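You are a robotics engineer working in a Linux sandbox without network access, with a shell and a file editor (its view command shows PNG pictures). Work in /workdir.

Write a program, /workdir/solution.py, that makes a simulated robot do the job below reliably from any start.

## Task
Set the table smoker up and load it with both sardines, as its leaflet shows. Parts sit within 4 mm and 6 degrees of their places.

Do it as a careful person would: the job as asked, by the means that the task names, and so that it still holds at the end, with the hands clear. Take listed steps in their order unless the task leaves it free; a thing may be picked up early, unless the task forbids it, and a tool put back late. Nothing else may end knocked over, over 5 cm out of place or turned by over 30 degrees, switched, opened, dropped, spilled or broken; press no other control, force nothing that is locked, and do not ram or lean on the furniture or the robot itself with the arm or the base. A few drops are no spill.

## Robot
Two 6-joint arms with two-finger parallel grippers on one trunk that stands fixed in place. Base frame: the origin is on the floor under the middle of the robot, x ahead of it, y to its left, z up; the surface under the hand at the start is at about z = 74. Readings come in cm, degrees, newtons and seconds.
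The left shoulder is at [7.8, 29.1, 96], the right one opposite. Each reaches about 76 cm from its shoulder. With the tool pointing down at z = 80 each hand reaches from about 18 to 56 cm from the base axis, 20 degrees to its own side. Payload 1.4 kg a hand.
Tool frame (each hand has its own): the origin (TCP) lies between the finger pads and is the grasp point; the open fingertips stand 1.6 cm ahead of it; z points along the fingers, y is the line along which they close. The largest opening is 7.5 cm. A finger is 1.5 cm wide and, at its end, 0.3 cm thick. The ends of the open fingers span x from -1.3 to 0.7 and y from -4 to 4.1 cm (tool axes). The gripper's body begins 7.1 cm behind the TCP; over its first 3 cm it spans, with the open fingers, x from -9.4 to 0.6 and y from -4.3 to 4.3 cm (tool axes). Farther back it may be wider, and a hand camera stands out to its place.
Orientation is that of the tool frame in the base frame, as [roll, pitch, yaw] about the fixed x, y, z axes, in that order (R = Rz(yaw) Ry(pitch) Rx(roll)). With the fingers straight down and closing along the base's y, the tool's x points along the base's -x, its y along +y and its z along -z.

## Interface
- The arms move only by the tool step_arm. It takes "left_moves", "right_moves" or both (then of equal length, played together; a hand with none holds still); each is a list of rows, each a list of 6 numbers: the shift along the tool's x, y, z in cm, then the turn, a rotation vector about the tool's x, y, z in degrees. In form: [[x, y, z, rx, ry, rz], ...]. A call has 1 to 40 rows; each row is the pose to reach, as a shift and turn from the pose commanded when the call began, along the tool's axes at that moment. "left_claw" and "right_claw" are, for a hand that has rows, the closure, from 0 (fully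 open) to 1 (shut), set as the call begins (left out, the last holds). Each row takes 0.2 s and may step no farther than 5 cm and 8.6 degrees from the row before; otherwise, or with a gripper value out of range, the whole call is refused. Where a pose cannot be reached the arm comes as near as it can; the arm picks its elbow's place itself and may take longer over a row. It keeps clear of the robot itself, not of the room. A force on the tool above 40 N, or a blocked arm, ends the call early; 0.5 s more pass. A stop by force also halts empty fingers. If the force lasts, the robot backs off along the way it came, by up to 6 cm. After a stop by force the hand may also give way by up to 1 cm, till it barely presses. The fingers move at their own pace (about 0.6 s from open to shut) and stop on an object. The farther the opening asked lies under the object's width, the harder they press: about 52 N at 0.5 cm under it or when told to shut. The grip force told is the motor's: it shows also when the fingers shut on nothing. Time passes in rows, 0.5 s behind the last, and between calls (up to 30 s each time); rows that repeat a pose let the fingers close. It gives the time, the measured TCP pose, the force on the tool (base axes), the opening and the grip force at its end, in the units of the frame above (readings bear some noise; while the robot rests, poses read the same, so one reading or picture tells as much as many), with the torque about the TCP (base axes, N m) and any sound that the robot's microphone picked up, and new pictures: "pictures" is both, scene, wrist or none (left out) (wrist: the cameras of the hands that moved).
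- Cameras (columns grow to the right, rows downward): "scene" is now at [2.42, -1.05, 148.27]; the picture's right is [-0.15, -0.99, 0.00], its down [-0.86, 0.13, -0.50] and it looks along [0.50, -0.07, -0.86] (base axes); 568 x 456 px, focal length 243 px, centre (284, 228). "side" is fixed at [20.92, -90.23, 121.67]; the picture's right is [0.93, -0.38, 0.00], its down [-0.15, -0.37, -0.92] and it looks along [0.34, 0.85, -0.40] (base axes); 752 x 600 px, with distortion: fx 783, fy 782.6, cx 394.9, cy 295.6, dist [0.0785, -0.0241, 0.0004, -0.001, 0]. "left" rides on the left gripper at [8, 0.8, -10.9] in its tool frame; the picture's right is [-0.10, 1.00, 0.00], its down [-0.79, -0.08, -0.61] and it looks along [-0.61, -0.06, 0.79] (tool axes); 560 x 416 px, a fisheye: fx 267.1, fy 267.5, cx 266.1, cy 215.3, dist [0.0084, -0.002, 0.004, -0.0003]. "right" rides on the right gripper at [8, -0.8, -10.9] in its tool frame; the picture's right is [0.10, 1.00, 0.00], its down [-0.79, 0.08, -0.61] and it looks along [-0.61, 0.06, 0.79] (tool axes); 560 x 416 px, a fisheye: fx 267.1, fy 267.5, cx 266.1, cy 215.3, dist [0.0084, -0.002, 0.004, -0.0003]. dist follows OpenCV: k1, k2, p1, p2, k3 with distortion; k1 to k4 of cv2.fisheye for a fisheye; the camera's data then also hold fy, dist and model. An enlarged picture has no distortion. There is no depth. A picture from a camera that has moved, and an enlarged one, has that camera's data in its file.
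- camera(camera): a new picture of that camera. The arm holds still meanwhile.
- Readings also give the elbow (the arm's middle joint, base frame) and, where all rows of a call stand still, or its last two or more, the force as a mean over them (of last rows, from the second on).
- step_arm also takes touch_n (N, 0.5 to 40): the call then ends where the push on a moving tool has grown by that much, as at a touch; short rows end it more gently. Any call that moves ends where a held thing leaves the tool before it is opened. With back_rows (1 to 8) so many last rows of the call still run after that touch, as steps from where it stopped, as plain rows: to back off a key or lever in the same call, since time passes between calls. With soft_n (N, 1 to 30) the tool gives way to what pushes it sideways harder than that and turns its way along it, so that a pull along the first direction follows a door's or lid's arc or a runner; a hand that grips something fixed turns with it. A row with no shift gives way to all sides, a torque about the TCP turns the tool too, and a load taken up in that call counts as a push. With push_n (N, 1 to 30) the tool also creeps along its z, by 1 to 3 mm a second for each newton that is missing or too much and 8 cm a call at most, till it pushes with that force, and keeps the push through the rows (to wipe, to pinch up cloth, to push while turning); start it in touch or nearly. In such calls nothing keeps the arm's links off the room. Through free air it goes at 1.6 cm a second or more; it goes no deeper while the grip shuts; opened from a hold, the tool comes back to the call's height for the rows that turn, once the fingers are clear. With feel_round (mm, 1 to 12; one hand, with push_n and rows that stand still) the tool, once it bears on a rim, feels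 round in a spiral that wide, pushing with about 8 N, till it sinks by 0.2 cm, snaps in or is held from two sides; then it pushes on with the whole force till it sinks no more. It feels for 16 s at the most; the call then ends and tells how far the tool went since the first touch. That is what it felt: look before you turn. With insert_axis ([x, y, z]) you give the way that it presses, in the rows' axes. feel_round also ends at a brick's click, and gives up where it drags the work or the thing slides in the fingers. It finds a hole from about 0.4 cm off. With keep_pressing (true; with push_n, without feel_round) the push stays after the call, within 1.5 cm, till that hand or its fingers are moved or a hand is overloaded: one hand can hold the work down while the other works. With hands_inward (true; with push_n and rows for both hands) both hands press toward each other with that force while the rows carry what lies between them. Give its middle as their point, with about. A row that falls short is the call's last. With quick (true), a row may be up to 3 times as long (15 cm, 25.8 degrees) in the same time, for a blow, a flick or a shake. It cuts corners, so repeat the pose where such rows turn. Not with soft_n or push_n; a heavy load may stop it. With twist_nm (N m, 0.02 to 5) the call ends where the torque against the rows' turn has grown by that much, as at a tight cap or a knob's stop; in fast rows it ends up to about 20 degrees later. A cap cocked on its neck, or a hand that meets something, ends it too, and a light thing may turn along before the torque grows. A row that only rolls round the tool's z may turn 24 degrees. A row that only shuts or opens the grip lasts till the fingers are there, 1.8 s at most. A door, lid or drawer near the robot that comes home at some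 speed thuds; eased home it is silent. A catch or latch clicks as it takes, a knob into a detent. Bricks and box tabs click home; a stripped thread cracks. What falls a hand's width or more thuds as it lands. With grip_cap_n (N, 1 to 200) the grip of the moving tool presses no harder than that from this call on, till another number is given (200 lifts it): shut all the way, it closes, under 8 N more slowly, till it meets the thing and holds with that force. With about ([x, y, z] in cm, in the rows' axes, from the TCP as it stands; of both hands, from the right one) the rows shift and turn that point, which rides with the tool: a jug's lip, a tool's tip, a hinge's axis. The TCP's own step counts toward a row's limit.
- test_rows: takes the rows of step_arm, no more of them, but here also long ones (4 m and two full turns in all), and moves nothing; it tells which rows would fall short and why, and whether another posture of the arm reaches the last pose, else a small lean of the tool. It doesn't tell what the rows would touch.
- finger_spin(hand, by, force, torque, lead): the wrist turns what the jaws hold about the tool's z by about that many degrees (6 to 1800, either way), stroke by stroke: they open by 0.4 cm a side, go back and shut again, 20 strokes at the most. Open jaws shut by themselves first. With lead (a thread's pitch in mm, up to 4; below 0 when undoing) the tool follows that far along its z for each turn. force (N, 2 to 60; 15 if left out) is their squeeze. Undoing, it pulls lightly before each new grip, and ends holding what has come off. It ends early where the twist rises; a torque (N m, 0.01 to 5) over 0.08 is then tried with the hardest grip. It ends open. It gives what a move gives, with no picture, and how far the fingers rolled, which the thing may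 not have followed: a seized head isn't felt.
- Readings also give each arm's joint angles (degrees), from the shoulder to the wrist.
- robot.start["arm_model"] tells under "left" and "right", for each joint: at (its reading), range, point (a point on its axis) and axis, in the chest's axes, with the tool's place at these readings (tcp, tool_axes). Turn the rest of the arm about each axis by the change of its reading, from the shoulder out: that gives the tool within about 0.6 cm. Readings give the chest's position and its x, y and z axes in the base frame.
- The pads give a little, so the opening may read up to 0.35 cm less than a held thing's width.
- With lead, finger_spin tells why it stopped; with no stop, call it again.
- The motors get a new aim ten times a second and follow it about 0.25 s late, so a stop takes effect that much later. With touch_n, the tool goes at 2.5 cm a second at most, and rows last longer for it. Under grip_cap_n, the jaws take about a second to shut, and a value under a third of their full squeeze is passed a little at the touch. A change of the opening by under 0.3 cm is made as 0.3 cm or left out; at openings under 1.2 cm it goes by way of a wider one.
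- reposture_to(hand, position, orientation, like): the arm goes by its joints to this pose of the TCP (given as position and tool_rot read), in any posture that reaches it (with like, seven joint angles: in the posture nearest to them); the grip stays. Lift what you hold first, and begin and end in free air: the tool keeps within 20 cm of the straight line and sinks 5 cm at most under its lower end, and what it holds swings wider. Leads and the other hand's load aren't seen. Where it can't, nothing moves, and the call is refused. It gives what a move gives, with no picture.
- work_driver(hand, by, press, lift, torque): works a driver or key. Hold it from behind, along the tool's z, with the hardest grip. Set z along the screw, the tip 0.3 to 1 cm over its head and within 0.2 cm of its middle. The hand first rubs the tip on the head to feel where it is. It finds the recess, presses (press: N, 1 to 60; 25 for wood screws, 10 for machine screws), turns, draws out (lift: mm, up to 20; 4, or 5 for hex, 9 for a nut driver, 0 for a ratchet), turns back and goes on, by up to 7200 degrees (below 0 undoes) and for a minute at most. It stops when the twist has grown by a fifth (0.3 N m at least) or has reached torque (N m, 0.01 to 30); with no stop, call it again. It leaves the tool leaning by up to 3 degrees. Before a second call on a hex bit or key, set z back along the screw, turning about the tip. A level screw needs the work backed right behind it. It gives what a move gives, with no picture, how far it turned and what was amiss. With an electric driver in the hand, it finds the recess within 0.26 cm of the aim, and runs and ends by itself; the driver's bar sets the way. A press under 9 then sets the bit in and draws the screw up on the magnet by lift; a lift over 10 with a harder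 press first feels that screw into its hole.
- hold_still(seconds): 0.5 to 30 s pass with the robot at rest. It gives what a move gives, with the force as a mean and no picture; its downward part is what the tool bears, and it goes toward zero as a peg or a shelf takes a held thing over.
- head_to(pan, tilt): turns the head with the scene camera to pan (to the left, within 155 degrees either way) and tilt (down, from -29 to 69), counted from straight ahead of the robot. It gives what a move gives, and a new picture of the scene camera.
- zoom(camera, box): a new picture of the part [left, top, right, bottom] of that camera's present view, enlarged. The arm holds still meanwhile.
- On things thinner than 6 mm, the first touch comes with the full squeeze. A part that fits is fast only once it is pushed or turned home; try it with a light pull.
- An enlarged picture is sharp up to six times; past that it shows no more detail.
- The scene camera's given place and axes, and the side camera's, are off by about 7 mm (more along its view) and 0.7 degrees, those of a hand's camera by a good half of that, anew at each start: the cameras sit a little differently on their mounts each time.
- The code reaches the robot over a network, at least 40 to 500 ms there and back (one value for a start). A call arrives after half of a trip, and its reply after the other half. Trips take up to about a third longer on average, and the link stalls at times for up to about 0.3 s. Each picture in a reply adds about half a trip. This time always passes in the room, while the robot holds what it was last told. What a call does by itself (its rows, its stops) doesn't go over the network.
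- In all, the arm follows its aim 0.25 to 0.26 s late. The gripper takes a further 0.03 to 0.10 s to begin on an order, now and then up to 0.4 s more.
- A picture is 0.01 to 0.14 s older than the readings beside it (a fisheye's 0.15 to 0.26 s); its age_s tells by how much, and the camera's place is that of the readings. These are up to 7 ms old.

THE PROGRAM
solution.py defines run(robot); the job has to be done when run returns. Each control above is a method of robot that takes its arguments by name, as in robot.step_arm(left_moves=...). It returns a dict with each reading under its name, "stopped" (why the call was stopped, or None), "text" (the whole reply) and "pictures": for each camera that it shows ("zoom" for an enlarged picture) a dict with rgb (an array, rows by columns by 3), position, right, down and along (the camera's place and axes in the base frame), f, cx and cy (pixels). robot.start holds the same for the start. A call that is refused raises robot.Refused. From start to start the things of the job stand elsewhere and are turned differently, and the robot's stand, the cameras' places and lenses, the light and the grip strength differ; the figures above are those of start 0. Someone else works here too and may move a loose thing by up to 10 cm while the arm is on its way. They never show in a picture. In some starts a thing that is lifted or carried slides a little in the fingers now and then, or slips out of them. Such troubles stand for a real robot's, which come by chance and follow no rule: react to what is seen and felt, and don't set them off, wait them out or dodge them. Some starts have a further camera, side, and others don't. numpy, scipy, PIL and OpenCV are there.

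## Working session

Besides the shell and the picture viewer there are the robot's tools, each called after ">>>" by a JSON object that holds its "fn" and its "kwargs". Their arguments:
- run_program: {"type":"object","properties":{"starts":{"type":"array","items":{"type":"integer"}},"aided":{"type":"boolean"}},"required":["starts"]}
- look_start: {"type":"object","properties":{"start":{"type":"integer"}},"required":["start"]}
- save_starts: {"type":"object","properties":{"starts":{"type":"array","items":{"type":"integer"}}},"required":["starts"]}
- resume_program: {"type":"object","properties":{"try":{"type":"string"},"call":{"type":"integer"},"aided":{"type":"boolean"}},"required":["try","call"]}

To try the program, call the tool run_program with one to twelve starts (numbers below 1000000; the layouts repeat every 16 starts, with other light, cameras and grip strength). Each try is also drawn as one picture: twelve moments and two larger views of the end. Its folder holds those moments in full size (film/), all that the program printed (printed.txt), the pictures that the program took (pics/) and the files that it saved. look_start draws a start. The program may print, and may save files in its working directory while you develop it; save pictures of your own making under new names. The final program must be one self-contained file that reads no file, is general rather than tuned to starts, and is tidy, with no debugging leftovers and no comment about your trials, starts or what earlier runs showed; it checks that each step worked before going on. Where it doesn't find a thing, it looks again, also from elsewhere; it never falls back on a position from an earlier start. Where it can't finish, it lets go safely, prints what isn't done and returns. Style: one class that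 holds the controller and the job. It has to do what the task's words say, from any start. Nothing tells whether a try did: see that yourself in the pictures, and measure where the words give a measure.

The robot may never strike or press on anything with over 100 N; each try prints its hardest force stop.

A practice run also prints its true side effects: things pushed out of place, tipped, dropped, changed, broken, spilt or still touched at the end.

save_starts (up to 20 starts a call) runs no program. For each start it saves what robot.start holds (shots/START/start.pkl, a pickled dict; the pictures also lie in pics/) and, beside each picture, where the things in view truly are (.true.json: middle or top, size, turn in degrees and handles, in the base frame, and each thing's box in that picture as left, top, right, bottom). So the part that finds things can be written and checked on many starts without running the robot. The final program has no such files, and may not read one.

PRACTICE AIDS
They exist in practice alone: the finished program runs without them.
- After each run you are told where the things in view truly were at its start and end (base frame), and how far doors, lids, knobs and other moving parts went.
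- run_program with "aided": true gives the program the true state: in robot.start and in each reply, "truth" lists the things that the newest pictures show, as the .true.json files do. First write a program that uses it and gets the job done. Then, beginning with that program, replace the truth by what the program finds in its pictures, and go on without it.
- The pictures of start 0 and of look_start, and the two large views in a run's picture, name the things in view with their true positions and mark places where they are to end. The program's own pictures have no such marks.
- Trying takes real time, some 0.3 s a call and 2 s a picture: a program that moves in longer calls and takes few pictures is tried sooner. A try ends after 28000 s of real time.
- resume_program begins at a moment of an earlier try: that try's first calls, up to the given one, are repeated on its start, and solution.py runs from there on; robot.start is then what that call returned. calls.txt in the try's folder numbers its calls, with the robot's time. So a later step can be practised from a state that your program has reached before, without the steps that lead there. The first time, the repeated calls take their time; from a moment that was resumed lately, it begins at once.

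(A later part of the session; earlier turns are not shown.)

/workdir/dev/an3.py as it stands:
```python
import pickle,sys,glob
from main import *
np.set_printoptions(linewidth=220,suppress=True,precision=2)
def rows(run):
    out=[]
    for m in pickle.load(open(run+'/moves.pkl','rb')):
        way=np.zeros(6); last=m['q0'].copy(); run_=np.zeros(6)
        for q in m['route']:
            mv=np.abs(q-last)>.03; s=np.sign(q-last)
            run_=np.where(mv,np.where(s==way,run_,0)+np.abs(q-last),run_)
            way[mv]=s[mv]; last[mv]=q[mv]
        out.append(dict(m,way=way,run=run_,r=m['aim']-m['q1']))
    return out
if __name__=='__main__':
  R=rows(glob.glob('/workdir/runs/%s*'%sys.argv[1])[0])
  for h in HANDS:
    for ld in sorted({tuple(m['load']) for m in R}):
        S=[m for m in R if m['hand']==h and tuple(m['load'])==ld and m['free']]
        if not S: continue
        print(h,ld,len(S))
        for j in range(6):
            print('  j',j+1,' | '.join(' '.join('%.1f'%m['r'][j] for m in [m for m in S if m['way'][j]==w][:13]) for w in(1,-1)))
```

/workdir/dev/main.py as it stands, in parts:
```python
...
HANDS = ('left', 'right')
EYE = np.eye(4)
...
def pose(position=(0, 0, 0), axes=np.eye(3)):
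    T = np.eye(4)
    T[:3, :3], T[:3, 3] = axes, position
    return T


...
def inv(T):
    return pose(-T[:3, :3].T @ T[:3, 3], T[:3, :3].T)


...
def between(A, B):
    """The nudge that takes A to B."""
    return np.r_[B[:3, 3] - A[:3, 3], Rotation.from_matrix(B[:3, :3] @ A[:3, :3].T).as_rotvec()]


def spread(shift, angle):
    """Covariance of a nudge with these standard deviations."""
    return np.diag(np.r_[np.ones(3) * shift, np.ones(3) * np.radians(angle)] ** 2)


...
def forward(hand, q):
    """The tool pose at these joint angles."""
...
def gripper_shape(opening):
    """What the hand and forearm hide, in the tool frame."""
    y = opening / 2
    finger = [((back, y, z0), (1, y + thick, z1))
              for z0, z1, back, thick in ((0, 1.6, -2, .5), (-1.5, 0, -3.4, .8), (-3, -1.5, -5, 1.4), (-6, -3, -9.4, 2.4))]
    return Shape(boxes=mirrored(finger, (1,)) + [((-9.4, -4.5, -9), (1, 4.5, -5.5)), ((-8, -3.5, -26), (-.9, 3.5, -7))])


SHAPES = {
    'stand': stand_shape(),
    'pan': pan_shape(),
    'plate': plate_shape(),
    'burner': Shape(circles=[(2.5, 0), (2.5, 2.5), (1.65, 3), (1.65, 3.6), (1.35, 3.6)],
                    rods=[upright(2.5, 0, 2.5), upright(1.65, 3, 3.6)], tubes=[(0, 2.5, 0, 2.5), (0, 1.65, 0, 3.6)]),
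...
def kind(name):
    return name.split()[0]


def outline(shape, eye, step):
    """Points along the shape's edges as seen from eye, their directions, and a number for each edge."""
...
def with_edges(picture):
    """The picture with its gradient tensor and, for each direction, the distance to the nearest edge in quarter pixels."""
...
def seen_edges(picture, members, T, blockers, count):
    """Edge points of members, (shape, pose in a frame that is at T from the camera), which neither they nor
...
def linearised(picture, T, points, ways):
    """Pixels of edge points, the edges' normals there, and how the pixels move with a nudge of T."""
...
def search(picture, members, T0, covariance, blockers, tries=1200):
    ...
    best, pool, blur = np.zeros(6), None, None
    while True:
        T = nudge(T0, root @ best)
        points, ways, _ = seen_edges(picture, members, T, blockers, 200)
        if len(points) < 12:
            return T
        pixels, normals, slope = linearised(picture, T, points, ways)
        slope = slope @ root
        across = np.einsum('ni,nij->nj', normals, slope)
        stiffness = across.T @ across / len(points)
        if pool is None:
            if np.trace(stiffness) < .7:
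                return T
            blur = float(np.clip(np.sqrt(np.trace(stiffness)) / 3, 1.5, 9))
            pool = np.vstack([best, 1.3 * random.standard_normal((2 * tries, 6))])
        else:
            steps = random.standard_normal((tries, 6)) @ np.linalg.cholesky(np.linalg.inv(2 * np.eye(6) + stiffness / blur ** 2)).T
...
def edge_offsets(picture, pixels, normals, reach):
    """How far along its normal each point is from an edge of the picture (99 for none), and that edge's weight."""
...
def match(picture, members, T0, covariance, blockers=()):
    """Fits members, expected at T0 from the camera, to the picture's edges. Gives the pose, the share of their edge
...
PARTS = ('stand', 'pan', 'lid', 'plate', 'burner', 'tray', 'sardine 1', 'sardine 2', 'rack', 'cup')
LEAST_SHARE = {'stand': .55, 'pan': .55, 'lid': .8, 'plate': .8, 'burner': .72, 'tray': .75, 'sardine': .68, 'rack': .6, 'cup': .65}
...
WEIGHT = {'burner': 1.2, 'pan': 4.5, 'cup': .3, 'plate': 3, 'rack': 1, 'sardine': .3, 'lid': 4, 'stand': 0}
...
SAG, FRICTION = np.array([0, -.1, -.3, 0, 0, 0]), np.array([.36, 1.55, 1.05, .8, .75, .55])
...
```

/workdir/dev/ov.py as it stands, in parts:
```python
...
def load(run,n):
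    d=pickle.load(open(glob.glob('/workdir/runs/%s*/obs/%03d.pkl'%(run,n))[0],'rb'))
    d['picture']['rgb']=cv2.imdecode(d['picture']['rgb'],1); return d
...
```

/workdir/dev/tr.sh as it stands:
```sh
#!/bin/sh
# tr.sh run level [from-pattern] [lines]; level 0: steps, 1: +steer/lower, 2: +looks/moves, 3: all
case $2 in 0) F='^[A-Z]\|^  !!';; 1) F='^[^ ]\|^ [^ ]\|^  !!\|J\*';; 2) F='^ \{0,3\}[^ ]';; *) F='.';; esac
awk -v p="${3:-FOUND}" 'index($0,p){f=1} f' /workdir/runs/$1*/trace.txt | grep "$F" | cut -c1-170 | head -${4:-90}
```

>>> {"fn": "run_program", "kwargs": {"starts": [3,1], "aided": true}}

```text
start 3: the program ran to its end; ended at 745 s after 501 calls; force stops 0; side effects: none; picture: runs/009_start3/film.png
truly, at the start (base frame, cm): smoker stand middle [47.2, 4.9, 77.7], turned -94.0 degrees; spirit burner middle [48.2, -11.0, 75.8], turned 172.0 degrees; smoke pan middle [52.1, 30.2, 77.9], turned 82.0 degrees; wood chip cup middle [57.3, -15.6, 75.0], turned 163.0 degrees; drip plate middle [40.2, -23.9, 75.7], turned 94.0 degrees; wire rack middle [26.2, -21.5, 75.5], turned -98.0 degrees; sardine middle [28.1, -1.2, 75.2], turned -100.0 degrees; sardine middle [33.6, -2.2, 75.2], turned -100.0 degrees; smoker lid middle [34.4, 29.5, 75.9], turned 73.0 degrees; sardine tray middle [30.9, -1.7, 74.4], turned -100.0 degrees; wall clamp middle [32.4, -43.3, 76.5], turned 0.0 degrees; end wall middle [37.2, -44.0, 78.5], turned -90.0 degrees
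truly, at the end (base frame, cm): smoker stand middle [47.1, 5.0, 77.7], turned -94.0 degrees; spirit burner middle [47.2, 5.0, 76.4], turned -116.0 degrees; smoke pan middle [47.1, 5.1, 84.1], turned 86.0 degrees; wood chip cup middle [47.1, 5.1, 81.6], turned -142.0 degrees; drip plate middle [47.2, 5.3, 82.3], turned 86.0 degrees; wire rack middle [47.0, 7.2, 87.3], turned -94.0 degrees; sardine middle [28.1, -1.2, 75.2], turned -100.0 degrees; sardine middle [33.6, -2.2, 75.2], turned -100.0 degrees; smoker lid middle [34.4, 29.5, 75.9], turned 73.0 degrees; wall clamp middle [32.4, -43.3, 76.5], turned 0.0 degrees; end wall middle [37.2, -44.0, 78.5], turned -90.0 degrees; wall clamp middle [32.4, -53.7, 76.5], turned 0.0 degrees; long wall middle [42.0, -48.5, 78.5], turned -90.0 degrees; end wall middle [37.2, -53.0, 78.5], turned -90.0 degrees; draining rack middle [39.6, -48.5, 75.0], turned -90.0 degrees; long wall middle [46.8, -48.5, 78.5], turned -90.0 degrees
done 4 looks 170 real 858 [(367, 'the cup does not go into its place'), (381, 'the cup is not in the hand as it was'), (729, 'the rack does not sit right'), (738, 'no hand reaches the rack and its seat')]

start 1: the program ran to its end; ended at 341 s after 192 calls; force stops 0; side effects: none; picture: runs/009_start1/film.png
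truly, at the start (base frame, cm): smoker stand middle [51.6, 5.2, 77.7], turned -83.0 degrees; spirit burner middle [38.2, -6.0, 75.8], turned -178.0 degrees; smoke pan middle [47.6, 28.9, 77.9], turned -88.0 degrees; wood chip cup middle [30.9, -6.2, 75.0], turned -163.0 degrees; drip plate middle [57.3, -21.0, 75.7], turned 109.0 degrees; wire rack middle [39.1, -19.8, 75.5], turned -176.0 degrees; sardine middle [27.9, 9.9, 75.2], turned -86.0 degrees; sardine middle [33.5, 10.3, 75.2], turned -86.0 degrees; smoker lid middle [28.1, 34.5, 75.9], turned -85.0 degrees; sardine tray middle [30.7, 10.1, 74.4], turned -86.0 degrees; wall clamp middle [32.4, -38.3, 76.5], turned 0.0 degrees; end wall middle [37.2, -39.0, 78.5], turned -90.0 degrees
truly, at the end (base frame, cm): smoker stand middle [45.0, 0.9, 77.7], turned -83.0 degrees; spirit burner middle [38.2, -2.3, 76.3], turned 175.0 degrees; smoke pan middle [48.2, 28.3, 77.9], turned -89.0 degrees; wood chip cup middle [30.9, -6.2, 75.0], turned -163.0 degrees; drip plate middle [57.3, -21.0, 75.7], turned 109.0 degrees; wire rack middle [39.1, -19.8, 75.5], turned -176.0 degrees; sardine middle [27.9, 9.9, 75.2], turned -86.0 degrees; sardine middle [33.5, 10.3, 75.2], turned -86.0 degrees; smoker lid middle [28.1, 34.5, 75.9], turned -85.0 degrees; sardine tray middle [30.7, 10.1, 74.4], turned -86.0 degrees; wall clamp middle [32.4, -38.3, 76.5], turned 0.0 degrees; end wall middle [37.2, -39.0, 78.5], turned -90.0 degrees; wall clamp middle [32.4, -48.7, 76.5], turned 0.0 degrees; end wall middle [37.2, -48.0, 78.5], turned -90.0 degrees; long wall middle [42.0, -43.5, 78.5], turned -90.0 degrees; draining rack middle [39.6, -43.5, 75.0], turned -90.0 degrees
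done 1 looks 88 real 334 [(33, 'the burner is not where it was'), (151, '{}'), (151, 'the left hand was stopped: stopped in row 5 (left hand): the held thing left the tool; the'), (270, 'the stand is not where it was'), (341, 'the fingers shut to 0.0 cm on the stand')]
```

```bash
cd /workdir; dev/tr.sh 009_start3 1 FOUND 100
```

```text
FOUND sta[47 3]85 pan[52 28]82 lid[34 28]72 pla[40 -26]93 bur[48 -13]-0 tra[31 -3]80 sar[28 -3]-100 sar[33 -4]-100 rac[26 -23]82 cup[57 -18]-0 missing []
PICK burner right lean 20 [0.0 0.0 1.8] side 150 t=4
 steer right 3 [.08 -.04] side 0.10 z[.03 .09]
 lower right 0.1 3 [-.04 -.05] side 0.08 z[.06 .14] F [-5 -2 1]
SET burner stand [47.1 3.1 74.5] strain 0.1
 steer burner 7 [.07 -.03] side 0.08 z[-.23 -.19]
 lower burner 0.0 5 [-.03 -.08] side 0.08 z[.04 .10] F [-3 -2 1]
SEATED? burner [.09 .13 .27 .00] true [0.0 -0.1 0.2 -0.0 0.0] err[-.01 .02 -.05 .00]
PICK pan left lean 10 [0.0 5.7 6.6] side 81 t=89
 steer left 1 [-.07 -.04] side 0.12 z[.03 .05]
 lower left 0.1 5 [.20 .04] side 0.22 z[-.14 -.04] F [-2 -0 1]
SET pan stand [47.2 3.4 80.3] strain 0.0
   #34 l panJ*75 [.10 -.11 .00][0.5 0.5 0.5] 
 steer pan 1 [.03 .05] side 0.09 z[-.36 -.09]
 lower pan 0.0 13 [-.12 .05] side 0.15 z[-.02 .32] F [-6 2 3]
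SEATED? pan [.16 .15 .53 .29] true [-0.1 -0.1 -0.0 0.0 0.0] err[.08 -.02 .15 .29]
PICK cup right lean 25 [0.0 0.0 1.4] side 165 t=166
 steer right 1 [.12 .01] side 0.13 z[-.10 -.09]
 lower right 0.1 2 [.03 .01] side 0.04 z[-.09 -.07] F [0 0 1]
SET cup pan [47.3 3.5 80.5] strain 0.0
   #49 r cupJ*100 pan*78 [.32 .35 -.98][28.0 2.3 10.1] 
 steer cup 21 [-.11 .07] side 0.21 z[-.36 .80]
 lower cup 0.0 5 [.01 -.03] side 0.10 z[.47 1.53] F [-4 -4 5]
 steer cup 21 [-.06 -.00] side 0.13 z[-.59 .39]
 lower cup 0.0 7 [-.34 -.02] side 0.37 z[.90 1.47] F [-4 -7 9]
   #67 r panJ*89 [-.00 -.00 .00][-0.0 0.0 0.0] 
   #69 r panJ*93 [-.00 .00 -.00][-0.0 0.0 0.0] 
 steer cup 21 [-.23 .25] side 0.36 z[-.19 .27]
 lower cup 0.0 5 [-.01 .10] side 0.10 z[1.01 1.42] F [2 -8 9]
 steer cup 11 [-.09 .03] side 0.11 z[-.23 .19]
 lower cup 0.0 3 [-.07 -.07] side 0.10 z[1.05 1.43] F [7 -2 10]
TROUBLE the cup does not go into its place
   #81 s staJ*74 [-.04 .03 -.02][0.0 0.1 0.1] 
FOUND  missing []
TROUBLE the cup is not in the hand as it was
FOUND  missing []
   #96 r cupJ*47 [.05 .43 1.99][-1.8 1.2 0.5] 
SET cup None [56.0 -18.0 74.0] strain 0.0
   #98 r cupJ*79 [-.49 -.83 -1.22][-20.8 -7.4 -8.6] 
 steer cup 21 [.48 -.17] side 0.56 z[-.29 .57]
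 lower cup 0.0 4 [-.37 -.07] side 0.44 z[-.37 .47] F [-2 -0 4]
   #102 r cupJ*79 [.00 -.02 -.29][5.3 1.7 -0.6] 
   #103 r cupJ*77 [.05 -.25 -.36][8.7 0.6 0.2] 
PICK cup right lean 25 [0.0 0.0 1.4] side 153 t=444
 steer right 1 [.08 .18] side 0.22 z[-.34 -.29]
 lower right 0.1 3 [.22 .07] side 0.25 z[-.14 -.06] F [-1 -0 2]
SET cup pan [47.2 4.4 80.5] strain 0.0
   #110 s cup*32 panJ*79 [.00 -.00 .00][0.0 -0.0 -0.0] err[.04 -.12 -.13]0.0
 steer cup 3 [.05 .02] side 0.05 z[-.03 .04]
 lower cup 0.0 4 [-.08 -.05] side 0.10 z[.08 .17] F [-2 -2 3]
SEATED? cup [.05 .20 1.02 .00] true [0.0 -0.1 0.2 -0.0 0.0] err[.04 .04 .00 .00]
PICK plate right lean 35 [0.0 0.0 3.0] side -86 t=502
 steer right 1 [.22 -.04] side 0.23 z[-.10 -.06]
 lower right 0.1 2 [.25 -.01] side 0.25 z[-.01 .03] F [-1 0 1]
SET plate pan [47.2 4.4 80.5] strain 0.0
 steer plate 0 [.06 .01] side 0.08 z[.12 .29]
 lower plate 4.5 6 [-.06 .06] side 0.09 z[-.75 .23] F [-2 -1 1]
 steer plate 14 [.04 .07] side 0.08 z[-.42 .30]
 lower plate 0.7 8 [.02 -.04] side 0.07 z[-.20 .45] F [-1 -0 1]
 steer plate 7 [-.05 .05] side 0.13 z[-.34 .27]
 lower plate 0.0 3 [-.03 -.17] side 0.19 z[-.19 .26] F [4 2 8]
   #139 s pan*83 plaJ*90 [.02 -.08 .13][2.4 1.0 -0.1] err[.07 .06 .01]-0.4
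SEATED? plate [.26 .21 2.19 .44] true [0.1 -0.2 0.2 0.0 0.0] err[.07 .06 .01 -.44]
PICK rack left lean 30 [0.0 0.0 2.0] side 82 t=608
   #141 l racJ*71 [.42 .34 .94][0.3 0.3 0.2] 
 steer left 1 [.00 .03] side 0.06 z[.22 .36]
 lower left 0.1 6 [.06 -.27] side 0.29 z[-.43 -.29] F [1 1 1]
SET rack pan [47.2 4.4 84.4] strain 0.0
   #145 l pla 30 racJ*73 pan*67 [.04 -.44 .09][-1.1 0.9 0.8] 
   #147 l pla 29 rac*71 panJ*61 [-.00 -.00 -.00][0.1 -0.0 0.0] 
   #148 s rac*17 panJ*79 [.03 -.04 .01][-0.0 0.0 0.1] err[-1.09 -.01 -2.07]-0.8
   #149 l pla 30 rac*73 panJ*77 [-.00 .00 .00][-0.0 -0.0 0.0] 
   #150 s pla 38 rac*20 panJ*79 [-.02 -.00 .01][-0.0 -0.0 -0.0] err[-1.04 .02 -2.06]-1.0
 steer rack 1 [.04 .02] side 0.05 z[-.25 .13]
 lower rack 0.7 8 [-.07 .10] side 0.13 z[-.59 -.06] F [2 -2 6]
   #151 l pla 24 racJ*65 panJ*53 [-.16 .17 -.69][7.2 -1.7 -2.2] 
   #152 s rac*64 panJ*86 [-.13 -.42 .25][0.1 -0.0 0.2] err[-.50 -.64 -1.33]-1.0
   #153 l pla 16 racJ*66 panJ*47 [.06 .34 -.19][11.1 -0.8 0.5] 
   #154 s rac*54 panJ*85 [.16 -.06 .04][0.1 0.1 -0.0] err[-1.40 -.69 -1.38]-1.7
   #155 l panJ*40 [-.00 -.00 -.00][-0.0 0.0 0.0] 
   #156 s rac*66 panJ*84 [.28 -.06 .04][0.7 -0.1 0.4] err[-1.92 -1.04 -1.25]-1.1
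 steer rack 16 [-.79 .51] side 0.95 z[.18 .43]
 lower rack 0.0 11 [-.43 .16] side 0.48 z[.01 .27] F [2 -1 8]
   #157 l panJ*55 [-.00 -.00 .00][-0.0 -0.0 0.0] 
   #158 s pla 27 rac*38 panJ*77 [.00 -.01 .01][-0.0 -0.0 0.0] err[-2.24 -.72 -1.47]-0.2
   #159 l pan 20 sar1 32 racJ*42 [-1.46 .86 2.68][20.0 15.2 13.9] 
SEATED? rack [3.24 0.98 25.02 13.62] true [2.0 2.2 4.7 0.0 46.0] err[-5.49 -0.46 -3.82 13.71]
TROUBLE the rack does not sit right
   #161 s rac 25 staJ*71 [-.03 .01 -.01][-0.0 -0.0 -0.1] 
FOUND rac[56 10]85 missing []
TROUBLE no hand reaches the rack and its seat
END
```

```bash
cd /workdir; dev/tr.sh 009_start1 2 FOUND 60 | cut -c1-140; cd dev; python3 ov.py 009_start3 a.png c3 k.8 47 49 141 144 145 148
```

```text
FOUND sta[52 5]97 pan[48 29]91 lid[28 34]95 pla[57 -21]109 bur[38 -6]0 tra[31 10]94 sar[28 10]-86 sar[33 10]-86 rac[39 -20]4 cup[31 -6]0 mis
PICK burner left lean 20 [0.0 0.0 1.8] side 60 t=4
  move l 32 dq [-63.2 48.7 -41.7 -12.6 -19.3 55.9] qerr [-0.1 0.4 -0.4 0.2 0.1 -0.1] err [.00 -.08 -.12] F [-0 -0 2]
  grip left 7.2 -> 7.2 0.1
   #11 l bur*36 [-.50 -.49 -.69][1.8 -2.2 -0.1] 
TROUBLE the burner is not where it was
  move l 32 dq [63.7 -49.1 42.0 15.1 18.1 -54.2] qerr [0.1 0.3 0.1 0.3 0.1 0.1] err [-.18 -.01 -.11] F [-5 -1 -3]
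   #12 s bur 0 sta*79 [-.00 -.00 -.00][0.0 -0.0 -0.0] 
   #13 s pan*69 [.00 .00 .01][0.0 0.0 0.0] 
   #14 s lid*92 [.00 -.00 .00][-0.0 0.0 -0.0] 
   #15 s pla*84 [.00 -.01 -.00][0.0 -0.0 -0.0] 
   #16 s bur*28 [-.00 -.00 -.01][0.0 0.0 0.0] 
   #17 s tra*98 [-.00 -.00 -.02][-0.0 -0.0 0.0] 
   #18 s sar1*94 [-.00 .00 -.02][0.0 -0.0 0.0] 
   #19 s sar2*96 [.00 -.00 -.01][-0.0 -0.0 -0.0] 
   #20 s bur 0 rac*86 [.00 .00 .01][0.0 0.0 0.0] 
   #21 s cup*74 [-.00 -.01 .00][-0.0 0.0 -0.0] 
   #22 s bur*87 [.01 .02 -.00][0.0 0.0 -0.0] 
FOUND bur[45 -9]-0 missing []
PICK burner right lean 30 [0.0 0.0 1.8] side -150 t=42
  move r 25 dq [44.1 25.7 0.5 -57.2 1.8 14.3] qerr [0.1 0.6 -0.2 0.2 0.1 -0.0] err [-.12 .03 -.35] F [1 -0 2]
  grip right 7.2 -> 7.2 0.0
   #23 r bur*88 [-.18 -.34 .21][1.9 1.4 -1.4] 
  move r 9 dq [0.2 7.5 0.5 -6.8 -0.4 -1.7] qerr [-0.0 -0.2 -0.6 0.2 -0.2 0.2] err [.36 .15 .40] F [-4 -2 2]
   #24 r bur*74 [-.03 .11 .02][-0.1 -0.2 -0.2] 
   #25 r bur*80 [.05 -.04 -.02][0.1 0.0 0.1] 
 steer right 2 [-.11 .02] side 0.13 z[-.06 -.04]
 lower right 0.1 3 [-.05 -.07] side 0.10 z[.06 .10] F [-4 -2 2]
   #26 r bur*75 [.06 .05 .02][-0.0 0.2 0.1] 
  grip right 0.0 -> 4.81 27.4
  move r 8 dq [0.0 -4.6 -1.8 6.4 -0.0 0.0] qerr [-0.2 -0.4 0.3 -0.2 0.0 0.0] err [.05 -.12 .18] F [-1 -1 -4]
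   #27 r bur*78 [-.07 .02 .05][-0.5 -0.1 -0.1] 
SET burner stand [51.7 5.0 74.4] strain 0.1
  move r 28 dq [10.2 30.0 -57.0 27.5 -1.5 2.8] qerr [0.2 -0.7 0.5 -0.1 -0.3 0.1] err [-.08 .06 .41] F [-2 -1 1]
   #28 r bur*74 sta*76 [-.01 .01 .02][-0.3 -0.0 -0.1] 
   #29 s bur*58 sta*66 [.06 .06 -.04][-0.0 0.1 -0.0] err[-.02 -.12 .25]-0.0
  move r 5 dq [-0.0 1.6 1.2 -2.6 -0.0 -0.3] qerr [-0.0 -0.1 0.3 -0.3 0.1 0.2] err [-.01 .02 -.03] F [-2 -1 1]
   #30 r bur*71 sta*75 [-.01 .00 .02][-0.1 -0.0 -0.0] 
   #31 s bur*25 sta*65 [-.00 -.00 -.00][0.0 0.0 -0.0] err[.12 -.19 .60]-0.0
   #32 r bur*70 sta*75 [-.00 .00 .02][-0.1 -0.0 -0.0] 
   #33 s bur*90 sta*63 [.01 .00 -.01][-0.1 0.1 -0.0] err[-.02 -.11 -.03]-0.0
 steer burner 6 [.11 .01] side 0.11 z[.01 .04]
 lower burner 0.0 2 [.12 -.06] side 0.14 z[.11 .15] F [-5 -4 1]
   #34 r bur*68 sta*74 [-.00 -.00 .00][0.0 -0.0 -0.0] 
   #35 s bur*79 sta*64 [.00 -.01 .00][-0.0 0.0 -0.0] err[-.05 -.06 -.01]-0.0
  grip right 6.2 -> 6.22 0.1
  move r 12 dq [-0.0 -3.0 -6.8 9.8 -0.0 -0.0] qerr [-0.2 0.2 -0.2 -0.4 -0.1 0.0] err [.29 -.04 -.03] F [-1 0 -3]
   #36 r bur*85 [-.23 -.01 -.03][-0.5 -0.1 0.1] 
   #37 s sta*66 bur*84 [-.01 .00 .01][-0.0 -0.1 0.0] err[-.06 -.03 -.07]-0.0
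SEATED? burner [.07 .11 .18 .00] true [0.1 0.1 0.2 -0.0 0.0] err[-.06 -.03 -.07 -.00]
SLIDE 4 [51.7 5.0] 97 -> [44.7 -0.2] 82
PICK stand left lean 20 [0.0 0.0 0.9] side 127 t=110
  move r 33 dq [-53.9 -60.5 61.2 28.6 -0.8 -15.4] qerr [-0.2 -1.0 0.1 -0.1 0.2 -0.0] err [-.02 -.05 .34] F [-1 1 -4]
  move l 29 dq [-44.5 53.0 -48.0 -21.9 -8.6 8.5] qerr [-0.1 0.4 -0.6 0.3 -0.1 -0.1] err [.01 -.10 -.11] F [1 0 2]
  grip left 7.5 -> 7.5 0.0
   #38 l sta*66 [.47 .09 .27][1.6 1.2 1.1] 
  move l 9 dq [-0.8 5.3 2.2 -7.3 2.6 -0.8] qerr [0.1 -0.5 0.8 -0.5 0.1 0.1] err [-.02 .13 .07] F [-0 1 2]
   #39 l sta*59 [.03 .04 -.10][0.1 0.0 0.2] 
   #40 l sta*57 [-.05 .03 .02][-0.0 -0.1 -0.1] 
 steer left 1 [.10 .01] side 0.10 z[-.08 -.08]
```

View /workdir/v/a.png

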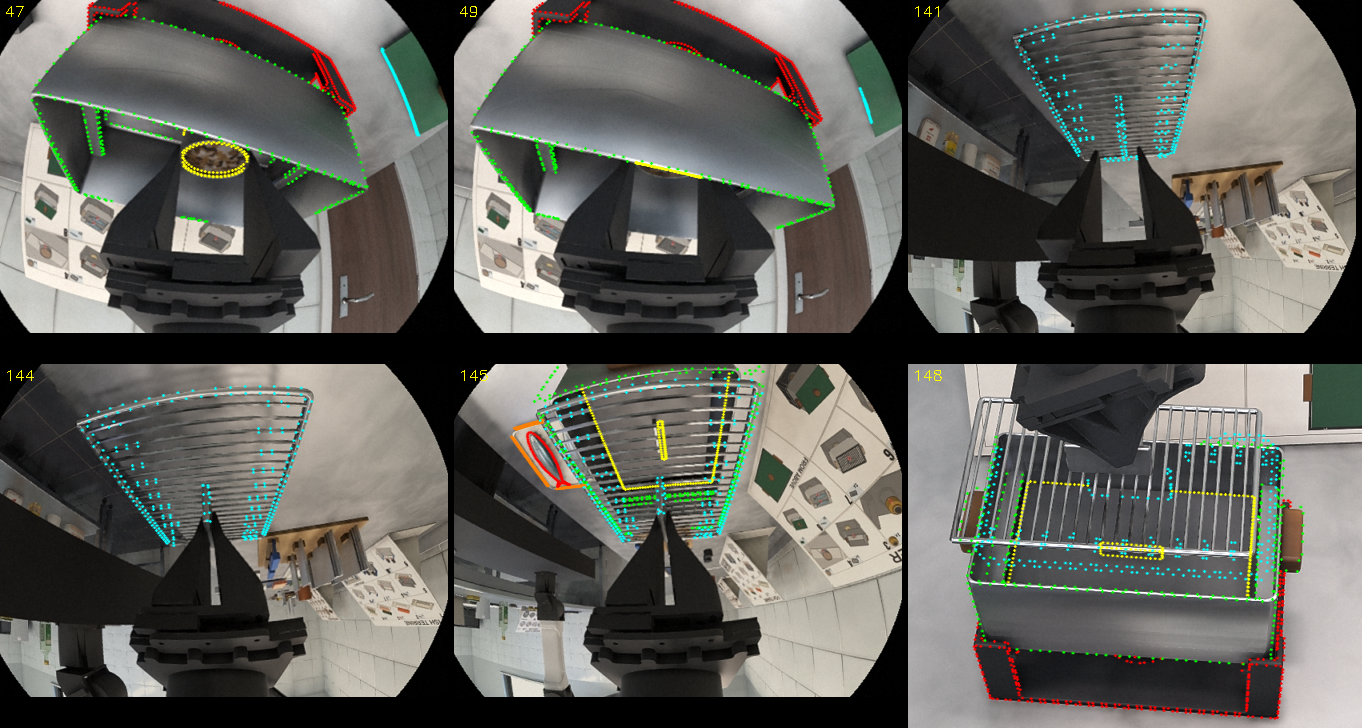

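```bash
cd /workdir; dev/tr.sh 009_start1 2 'steer left 1 [.10 .01]' 60 | cut -c1-150 | grep -v '^   #.* s '
```

```text
 steer left 1 [.10 .01] side 0.10 z[-.08 -.08]
 lower left 0.1 2 [.07 -.08] side 0.12 z[-.07 -.06] F [-5 2 1]
   #41 l sta*58 [.08 -.03 -.01][0.0 0.1 0.0] 
  grip left 0.0 -> 6.17 58.9
  !! stopped in row 5 (left hand): the held thing left the tool; the commanded pose is now the measured one {}
TROUBLE the left hand was stopped: stopped in row 5 (left hand): the held thing left the tool; the commanded pose is now the measured one
  grip left 7.5 -> 7.5 0.1
  move l 12 dq [0.0 -4.2 -5.1 9.3 0.0 -0.0] qerr [0.1 0.5 -0.6 0.3 -0.0 0.0] err [.09 .04 -.18] F [-1 0 -3]
   #42 l staJ*72 [.07 -1.01 .71][-1.6 -6.5 -4.6] 
  move l 29 dq [47.5 -50.8 44.1 27.3 -0.9 -3.9] qerr [-0.0 -1.1 0.1 0.2 -0.1 0.4] err [-.13 -.05 .37] F [0 -2 -2]
FOUND  missing []
SLIDE 4 [51.6 4.9] 97 -> [44.6 -0.3] 82
PICK stand left lean 20 [0.0 0.0 0.9] side 127 t=164
  move l 29 dq [-44.7 54.9 -51.6 -20.1 -7.9 7.5] qerr [0.0 0.1 0.4 -0.2 -0.1 0.2] err [-.08 .06 -.27] F [0 -0 2]
  grip left 7.5 -> 7.5 0.0
   #52 l sta*62 [-.22 .05 -.06][0.5 -0.2 -0.3] 
  move l 9 dq [-0.2 3.7 4.6 -8.0 0.0 -0.4] qerr [-0.0 0.4 -0.9 0.3 0.2 -0.2] err [.20 -.09 .07] F [0 2 2]
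   #53 l sta*62 [.02 -.04 -.03][0.0 0.2 -0.0] 
   #54 l sta*62 [-.02 .01 -.01][-0.0 0.1 -0.0] 
 steer left 1 [.07 .08] side 0.11 z[-.04 -.01]
 lower left 0.1 3 [.03 .03] side 0.05 z[-.13 -.10] F [-1 2 5]
   #55 l staJ*71 [-.00 -.04 -.01][-0.5 -0.5 -0.2] 
  grip left 0.0 -> 6.17 58.9
   #56 l staJ*79 [-.28 -1.00 .97][-3.0 -8.9 -8.1] 
   #57 l bur 18 staJ*60 [.01 -.05 -.04][-1.2 -1.8 -0.5] 
   #58 l bur 13 staJ*72 [-.36 -.45 .51][3.7 -6.0 -6.5] 
   #59 l bur 21 pla 16 sta*12 [.00 -.00 -.00][0.0 -0.0 -0.0] 
  grip left 7.5 -> 7.5 0.0
  move l 12 dq [0.0 -5.5 -4.0 9.5 0.0 0.0] qerr [-0.1 0.4 -0.6 0.5 0.0 0.1] err [.00 -.07 -.04] F [-0 0 -3]
   #60 l sta*12 [-.26 .22 -.03][-0.2 -0.3 -0.2] 
   #61 l sta*9 [-.37 .09 -.01][0.0 -0.1 0.1] 
SLID [38.3 -2.8] 77
PICK pan left lean 10 [0.0 5.7 6.6] side 91 t=230
  move l 24 dq [43.7 -18.0 13.6 19.7 -13.0 62.0] qerr [-0.0 0.8 0.1 -0.1 0.2 -0.2] err [-.13 .06 -.50] F [-6 -0 -1]
  grip left 3.0 -> 3.0 0.0
   #62 l sta 0 pan*64 [-1.35 -.10 .70][-0.4 -1.1 -2.1] 
  move l 7 dq [-0.6 2.4 4.6 -5.8 -0.6 -1.2] qerr [-0.0 -0.3 0.3 -0.3 -0.0 0.1] err [-.03 -.03 .01] F [-0 1 3]
   #63 l sta 3 panJ*69 [.08 .24 .24][-0.4 -0.0 -0.0] 
   #64 l sta 29 pan*73 [.00 -.01 -.07][0.0 0.1 0.0] 
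 steer left 2 [.15 .11] side 0.19 z[-.14 -.12]
 lower left 0.1 5 [.10 .01] side 0.15 z[-.20 -.09] F [-3 0 2]
   #65 l pan*68 [-.02 .04 -.09][0.1 0.0 0.1] 
  grip left 0.0 -> 0.27 59.0
  move l 8 dq [0.0 -3.5 -3.4 6.9 0.0 0.0] qerr [0.1 -0.9 0.8 -0.2 0.1 -0.1] err [-.21 .09 .24] F [-1 -0 -7]
   #66 l pan*76 [-.17 .05 .05][0.3 0.7 0.5] 
SET pan stand [38.3 -2.8 80.2] strain 0.0
  move l 34 dq [-45.6 8.3 -29.0 15.3 -0.2 -33.7] qerr [0.1 0.1 -0.5 0.6 -0.2 -0.1] err [-.02 .03 .17] F [-6 7 -6]
   #67 l pan*68 [-.00 .01 .02][0.1 -0.0 -0.0] 
TROUBLE the stand is not where it was
  move l 39 dq [67.9 -34.3 33.7 5.7 8.6 -34.7] qerr [-0.2 0.8 0.2 0.2 0.4 -0.2] err [-.15 -.00 -.31] F [-4 -2 -7]
```

```bash
cd /workdir/dev; cat > an4.py <<'E'
import pickle,glob,sys
from tracer import *
tape,_=pickle.load(open(glob.glob('/workdir/runs/%s*/tape.pkl'%sys.argv[1])[0],'rb'))
h,t0,t1=sys.argv[2],float(sys.argv[3]),float(sys.argv[4]); on=False
for op,a,x in tape:
    if op=='note':
        r=a[0]; on=t0<r.get('clock',0)<t1
        if on: print('%.0f'%r['clock'],r[h+'_position'],r[h+'_tool_rot'],'F',r[h+'_wrist_force'],'M',r[h+'_moment'],r[h+'_opening'])
    if op=='observe' and on:
        t=[t for t in a[3] if t['name']=='smoker stand']; print('   obs',a[1],t and (t[0]['centre'],t[0]['yaw'],t[0]['tilt']))
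E
python3 an4.py 009_start1 left 140 153;python3 an4.py 009_start1 left 190 226; python3 ov.py 009_start1 a.png c3 k.8 55 56 58
```

```text
140 [51.33, 5.27, 77.28] [179.4, 16.7, 125.5] F [-1.7, 1.1, 2.1] M [0.06, -0.01, -0.06] 7.5
   obs 40 ([51.6, 5.2, 77.7], -83.0, 0)
143 [51.27, 5.37, 76.57] [179.2, 16.5, 125.5] F [1.2, 0.3, 2.1] M [0.02, 0.03, -0.08] 7.5
144 [51.35, 5.36, 76.26] [179.2, 16.5, 125.6] F [-4.6, 1.6, 1.4] M [0.02, 0.06, -0.06] 7.5
   obs 41 ([51.6, 5.2, 77.7], -83.0, 0)
147 [51.57, 5.52, 76.28] [178.6, 16.6, 125.6] F [0.1, 1.0, 3.0] M [-0.14, 0.28, -0.14] 6.17
148 [51.43, 5.39, 76.33] [177.9, 17.3, 125.6] F [11.0, 3.7, 4.6] M [-0.72, 1.06, -0.5] 6.17
151 [51.29, 5.16, 77.48] [171.2, 16.3, 126.2] F [0.6, -1.0, 2.1] M [-0.01, 0.06, -0.01] 4.83
152 [51.33, 5.24, 77.48] [171.2, 16.3, 126.3] F [0.7, 0.2, 0.0] M [0.06, -0.02, 0.0] 7.5
191 [51.53, 5.22, 77.04] [179.4, 16.4, 125.8] F [-0.4, 0.5, 2.1] M [-0.03, 0.13, 0.01] 7.5
192 [51.55, 5.28, 76.51] [179.6, 16.3, 125.9] F [-0.7, 0.4, 2.9] M [-0.01, 0.05, 0.08] 7.5
194 [51.43, 5.24, 76.22] [179.8, 16.2, 125.7] F [-0.7, 1.8, 4.8] M [-0.03, 0.16, 0.03] 7.5
   obs 55 ([51.6, 5.2, 77.7], -83.0, 0)
197 [51.68, 5.3, 76.21] [179.4, 16.4, 125.6] F [-1.2, 1.6, 4.4] M [0.01, -0.02, 0.04] 6.17
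198 [51.52, 5.19, 76.28] [179.1, 17.1, 125.5] F [10.6, 3.1, 4.9] M [-0.75, 1.06, -0.43] 6.17
200 [51.29, 5.09, 76.53] [174.7, 16.1, 126.1] F [10.6, 4.3, 6.1] M [-0.21, 0.36, -0.08] 6.19
202 [50.94, 4.68, 77.48] [170.3, 15.2, 125.5] F [10.7, 6.8, 8.9] M [-0.11, 0.12, -0.05] 4.83
203 [50.81, 4.51, 77.62] [167.2, 14.5, 124.2] F [11.0, 8.6, 7.5] M [-0.1, 0.07, 0.07] 4.83
   obs 56 ([51.5, 5.1, 77.7], -83.0, 0)
206 [50.39, 4.38, 77.87] [160.2, 15.3, 123.7] F [14.6, 8.6, 5.6] M [0.07, -0.06, -0.03] 4.83
208 [47.08, 1.87, 77.97] [158.1, 15.4, 123.0] F [14.1, 4.3, 4.8] M [0.06, -0.07, -0.09] 4.83
210 [47.07, 2.05, 77.96] [157.8, 16.2, 123.0] F [11.3, 0.9, 3.0] M [0.06, -0.09, -0.02] 4.83
211 [47.09, 2.1, 77.94] [157.6, 16.6, 123.1] F [10.4, 0.3, 2.5] M [0.13, -0.18, 0.03] 4.83
   obs 57 ([48.2, 2.3, 77.7], -84.0, 0)
214 [46.89, 2.09, 77.96] [156.3, 17.8, 123.2] F [15.2, 2.2, 1.7] M [0.02, -0.08, -0.09] 4.83
215 [44.88, 1.2, 78.11] [155.4, 17.3, 122.7] F [12.4, 2.0, 3.3] M [0.05, -0.19, -0.1] 4.83
   obs 58 ([46.2, 1.4, 77.7], -83.0, 0)
218 [44.33, 1.0, 78.2] [152.7, 16.8, 111.0] F [13.8, 0.3, 0.6] M [0.17, -0.39, 0.22] 4.83
220 [43.49, 0.66, 78.49] [150.9, 15.8, 106.9] F [15.7, 1.0, 0.8] M [0.02, -0.22, 0.06] 4.83
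222 [38.0, -1.85, 77.27] [158.7, 13.5, 103.3] F [-0.1, 0.8, 5.0] M [-0.07, -0.08, -0.05] 4.81
223 [38.94, -1.53, 77.32] [168.2, 12.3, 107.1] F [-12.2, 3.1, 10.4] M [-0.26, -0.02, -0.22] 4.81
   obs 59 ([45.0, 0.9, 77.7], -83.0, 0)
225 [38.84, -1.71, 77.41] [168.4, 12.5, 107.0] F [-2.9, 2.6, 1.7] M [-0.13, -0.02, -0.04] 4.81
```

```bash
cd /workdir/dev; cat > an5.py <<'E'
from an3 import *
A=[];b=[]
def jac(h,q): 
    T=forward(h,q); return np.array([between(T,forward(h,q+.01*e))/np.radians(.01) for e in np.eye(6)]).T*np.array([.01,.01,.01,1,1,1])[:,None]
R=sum((rows(r) for r in glob.glob('/workdir/runs/009*')),[])
for m in R:
    Ji=np.linalg.inv(jac(m['hand'],m['q1']).T)[:3]
    A.append(-Ji*np.radians(m['r'])); b.append(m['F'])
A=np.vstack(A);b=np.concatenate(b); k=np.linalg.lstsq(A,b,rcond=None)[0]; print('kp',k,'rms',(A@k-b).std(),b.std())
for ld in ['burner','pan','cup','plate','rack']:
    X=[];y=[]
    for m in R:
        if m['load']==[ld] and m['free']:
            for j in range(1,5):
                if m['way'][j]: X.append([-m['sag'][j]/WEIGHT[ld]]); y.append(m['r'][j]-m['way'][j]*FRICTION[j]-SAG[j])
    print(ld,len(y),np.linalg.lstsq(np.array(X),np.array(y),rcond=None)[0],WEIGHT[ld])
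for j in range(6):
    v=[[m['r'][j]+m['sag'][j] for m in R if m['free'] and m['way'][j]==w] for w in(1,-1)]
    print(j+1,'sag %.2f fr %.2f sd %.2f %.2f'%((np.median(v[0])+np.median(v[1]))/2,(np.median(v[0])-np.median(v[1]))/2,np.std(v[0]),np.std(v[1])))
E
OMP_NUM_THREADS=1 python3 an5.py
cat > edges.py <<'E'
"""per-edge hit rates and offsets over logged pictures"""
import sys,glob,pickle,collections
from ov import *
np.set_printoptions(linewidth=220,suppress=True,precision=2)
whats=sys.argv[1].split(','); files=sorted(sum((glob.glob('/workdir/runs/%s*/obs/*.pkl'%r) for r in sys.argv[3:]),[]))[::int(sys.argv[2])]
acc=collections.defaultdict(lambda:[np.zeros((3,3)),np.zeros(3),np.zeros((2,2))])
for fn in files:
    d=pickle.load(open(fn,'rb')); p=d['picture']; p['rgb']=cv2.imdecode(p['rgb'],1); A=d['after']; e=None
    for n in A:
        if kind(n) not in whats or n not in d['focus']: continue
        w=kind(n); S=SHAPES[w]
        if e is None: e=with_edges(p)
        bl=[(SHAPES[kind(o)],A[o],.1) for o in A if o in PARTS and o!=n]+[(gripper_shape(d['opening'][h]),A[h],.3) for h in HANDS]
        m=match(e,[(S,EYE)],A[n],spread(.06,.3),bl)
        if m.share<LEAST_SHARE[w] or m.count<100: continue
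        pts,ways,num=seen_edges(e,[(S,EYE)],m.pose,bl,3000); px,nor,sl=linearised(e,m.pose,pts,ways)
        off,wt=edge_offsets(e,px,nor,4); ac=np.einsum('ni,nij->nj',nor,sl)[:,:3]@m.pose[:3,:3]
        nl=len(S.lines); nx=outline(S,np.array([0,0,50.]),1)[2].max()+1-4*len(S.circles)
        for k in np.unique(num):
            i=num==k
            if k<nl:
                L=np.array(S.lines[k],float); sg=np.where(L.mean(0)<0,-1,1); a=ac[i]*sg; key=(w,'L')+tuple(map(tuple,np.round(sorted(map(tuple,L*sg)),2).tolist()))
            elif k>=nx:
                r=pts[i,:2]/np.linalg.norm(pts[i,:2],axis=1)[:,None]; a=np.c_[(ac[i,:2]*r).sum(1),0*r[:,0],ac[i,2]]; key=(w,'C',S.circles[(k-nx)//4])
            else: key=(w,'other'); a=ac[i]*0
            ok=np.abs(off[i])<3.5; W=ok*wt[i]/(1+(off[i]/2)**2)/(1+(.03*np.linalg.norm(a,axis=1)/.3)**2)
            acc[key][0]+=(a.T*W)@a; acc[key][1]+=(a.T*W)@np.where(ok,off[i],0); acc[key][2][int(d['camera']=='scene')]+=(i.sum(),(np.abs(off[i])<1.5).sum())
for key in sorted(acc,key=str):
    H,g,c=acc[key]
    if c[:,0].sum()>150: print(*key,'n',c[:,0].astype(int),'hit',c[:,1]/np.maximum(c[:,0],1),'d',np.linalg.solve(H+np.eye(3)*(1e-6+.01*np.trace(H)),g))
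E
OMP_NUM_THREADS=1 python3 edges.py stand,pan,burner,cup,plate,rack 1 008 009 | sed 's/0\./\./g'
```

```text
kp [ 71.44  27.57  24.28  -3.94 -21.36 -10.83] rms 2.271779160088384 3.8724797108142774
burner 43 [1.33] 1.2
pan 34 [4.46] 4.5
cup 144 [-2.08] 0.3
plate 31 [1.78] 3
rack 49 [-2.21] 1
1 sag 0.03 fr 0.38 sd 0.74 0.11
2 sag -0.22 fr 1.44 sd 0.39 0.56
3 sag -0.09 fr 0.93 sd 0.45 0.41
4 sag 0.01 fr 0.91 sd 1.57 0.63
5 sag 0.02 fr 0.83 sd 2.29 0.70
6 sag 0.07 fr 0.64 sd 0.54 0.25
burner C (1.35, 3.6) n [924 194] hit [.91 1.  ] d [ .    .   -.01]
burner C (1.65, 3) n [563 127] hit [.83 .92] d [.02 .   .04]
burner C (1.65, 3.6) n [1122  231] hit [.68 .72] d [ .01  .   -.04]
burner C (2.5, 0) n [707 118] hit [.95 .63] d [-.01  .    .02]
burner C (2.5, 2.5) n [999 346] hit [.83 .93] d [-.01  .    .01]
burner other n [473 134] hit [.75 .93] d [. . .]
cup C (2.12, 1.7) n [279 146] hit [.51 .4 ] d [ .02  .   -.01]
cup C (2.12, 2) n [516 264] hit [.73 .95] d [.01 .   .01]
cup C (2.25, 0) n [270 143] hit [.69 .68] d [.01 .   .03]
cup C (2.25, 2) n [548 282] hit [.81 .75] d [-.02  .   -.03]
cup other n [132  68] hit [.56 .78] d [. . .]
pan C (2.45, .2) n [1441  321] hit [.88 .93] d [ .    .   -.03]
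pan C (2.45, .75) n [2527  689] hit [.86 .88] d [.01 .   .01]
pan C (2.8, .2) n [1310  345] hit [.79 .7 ] d [-.02  .   -.01]
pan C (2.8, .75) n [2923  809] hit [.64 .66] d [-.03  .    .01]
pan L (-8.6, 5.6, .2) (8.6, 5.6, .2) n [4682  786] hit [.74 .84] d [ .   -.05  .11]
pan L (-8.6, 5.6, 7.8) (8.6, 5.6, 7.8) n [10695  8473] hit [.77 .91] d [ .    .01 -.01]
pan L (-8.8, 5.8, .0) (8.8, 5.8, .0) n [1272 7038] hit [.96 .97] d [ .   -.02 -.  ]
pan L (-8.8, 5.8, 7.8) (8.8, 5.8, 7.8) n [11267  8752] hit [.66 .88] d [-.   -.02 -.01]
pan L (1.6, -2.0, 5.4) (1.6, 2.0, 5.4) n [190 204] hit [.   .99] d [-.01  .   -.15]
pan L (1.6, -2.0, 6.6) (1.6, 2.0, 6.6) n [ 269 3727] hit [.34 .89] d [-.02 -.   -.03]
pan L (7.95, -5.6, 3.75) (7.95, 5.6, 3.75) n [2026 5673] hit [.61 .89] d [ .01  .   -.02]
pan L (7.95, -5.6, 4.05) (7.95, 5.6, 4.05) n [3685 5977] hit [.81 .82] d [-.01  .   -.04]
pan L (9.0, -5.2, .2) (9.0, 5.2, .2) n [925 142] hit [.51 .89] d [-.01  .    .14]
pan L (9.0, -5.2, 7.8) (9.0, 5.2, 7.8) n [4117 8974] hit [.78 .77] d [ .03 -.    .02]
pan L (9.0, -5.6, 4.05) (9.0, 5.6, 4.05) n [1757 7063] hit [.68 .8 ] d [-.    .   -.03]
pan L (9.12, 5.72, .0) (9.12, 5.72, 7.8) n [3715 7105] hit [.74 .78] d [ .04 -.06  .  ]
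pan L (9.2, -5.4, .0) (9.2, 5.4, .0) n [111 164] hit [.77 .84] d [-.01 -.   -.01]
pan L (9.2, -5.4, 7.8) (9.2, 5.4, 7.8) n [4182 9862] hit [.9  .66] d [-.  .  .]
pan L (9.2, 2.0, 5.4) (1.6, 2.0, 5.4) n [ 21 852] hit [.1  .04] d [-.    .08 -.06]
pan L (9.2, 2.0, 6.6) (1.6, 2.0, 6.6) n [ 230 1974] hit [.23 .36] d [-.   -.05 -.13]
plate L (-2.0, .18, 2.5) (2.0, .18, 2.5) n [399 193] hit [.65 .86] d [-.    .    .02]
plate L (-2.0, .18, 3.4) (2.0, .18, 3.4) n [484 253] hit [.88 1.  ] d [ .   -.02 -.02]
plate L (-7.38, 5.3, 2.23) (7.38, 5.3, 2.23) n [   0 1764] hit [.  .9] d [ .   -.02  .  ]
plate L (-7.65, 5.3, 2.5) (7.65, 5.3, 2.5) n [5313 2430] hit [.94 .8 ] d [-.    .02 -.01]
plate L (2.0, .18, 2.5) (2.0, .18, 3.4) n [368 141] hit [.51 .57] d [ .  . -.]
plate L (7.38, 5.3, .0) (7.38, 5.3, 2.23) n [  0 450] hit [.   .62] d [-.02  .01 -.  ]
plate L (7.65, -5.3, .0) (7.65, 5.3, .0) n [1297  745] hit [.75 .93] d [.   .   .03]
plate L (7.65, -5.3, 2.5) (7.65, 5.3, 2.5) n [2456 2830] hit [.96 .97] d [ .    .   -.01]
plate L (7.65, 5.3, .0) (7.65, 5.3, 2.5) n [695 751] hit [.93 .75] d [ .01 -.    .  ]
rack L (-2.45, .15, .4) (2.45, .15, .4) n [513 327] hit [.36 .41] d [ .   -.04 -.04]
rack L (-2.45, .15, 2.97) (2.45, .15, 2.97) n [526 256] hit [.66 .81] d [-.   -.03  .02]
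rack L (2.45, .15, .4) (2.45, .15, 2.97) n [870 312] hit [.52 .68] d [ .01 -.    .  ]
rack other n [21660 14983] hit [.74 .86] d [. . .]
stand C (2.7, .42) n [105 177] hit [.57 .77] d [ .02  .   -.13]
stand C (2.7, 1.25) n [822 931] hit [.98 .99] d [.01 .   .04]
stand C (3.1, .42) n [ 838 1220] hit [.92 .84] d [.   .   .05]
stand C (3.1, 1.25) n [1078 1265] hit [.77 .88] d [.01 .   .02]
stand L (-7.7, 6.4, .42) (7.7, 6.4, .42) n [2070 3215] hit [.93 .97] d [-.   -.   -.01]
stand L (-9.8, 6.4, .0) (9.8, 6.4, .0) n [ 963 3445] hit [1.   .99] d [ .    .   -.01]
stand L (7.25, -6.2, 5.8) (7.25, 6.2, 5.8) n [ 401 1944] hit [.64 .63] d [ .02  .   -.05]
stand L (7.25, -6.2, 6.2) (7.25, 6.2, 6.2) n [1446 1892] hit [.56 .84] d [ .01 -.   -.07]
stand L (7.7, 6.0, .42) (7.7, 6.0, 7.4) n [ 870 2430] hit [.49 .64] d [-.03  .03  .  ]
stand L (7.7, 6.0, 7.4) (9.4, 6.0, 7.4) n [324 686] hit [.71 .6 ] d [-.    .01 -.02]
stand L (7.7, 6.4, .42) (7.7, 6.4, 7.4) n [ 939 2672] hit [.78 .48] d [-.02 -.01  .  ]
stand L (7.7, 6.4, 7.4) (9.8, 6.4, 7.4) n [411 980] hit [.37 .73] d [ .   -.03 -.08]
stand L (9.4, -4.3, 5.8) (9.4, 4.3, 5.8) n [376 520] hit [.   .08] d [-.02  .    .01]
stand L (9.4, -4.3, 6.2) (9.4, 4.3, 6.2) n [ 902 1459] hit [.1  .06] d [-.02  .    .09]
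stand L (9.4, 4.3, .42) (9.4, 4.3, 7.4) n [877 538] hit [.52 .48] d [ .01 -.04  .  ]
stand L (9.4, 4.3, 7.4) (9.4, 6.0, 7.4) n [288 597] hit [.49 .76] d [ .01 -.   -.05]
stand L (9.8, -4.3, .42) (9.8, 4.3, .42) n [656 522] hit [.94 .56] d [ .04  .   -.01]
stand L (9.8, -6.4, .0) (9.8, 6.4, .0) n [358 571] hit [.96 .59] d [ .03 -.    .08]
stand L (9.8, 4.3, .42) (9.8, 4.3, 7.4) n [709 983] hit [.73 .67] d [.03 .04 .  ]
stand L (9.8, 4.3, 7.4) (9.8, 6.4, 7.4) n [335 990] hit [.48 .88] d [ .01  .   -.07]
stand L (9.8, 6.4, .0) (9.8, 6.4, 7.4) n [ 694 2589] hit [.97 .96] d [-.   -.01 -.  ]
```

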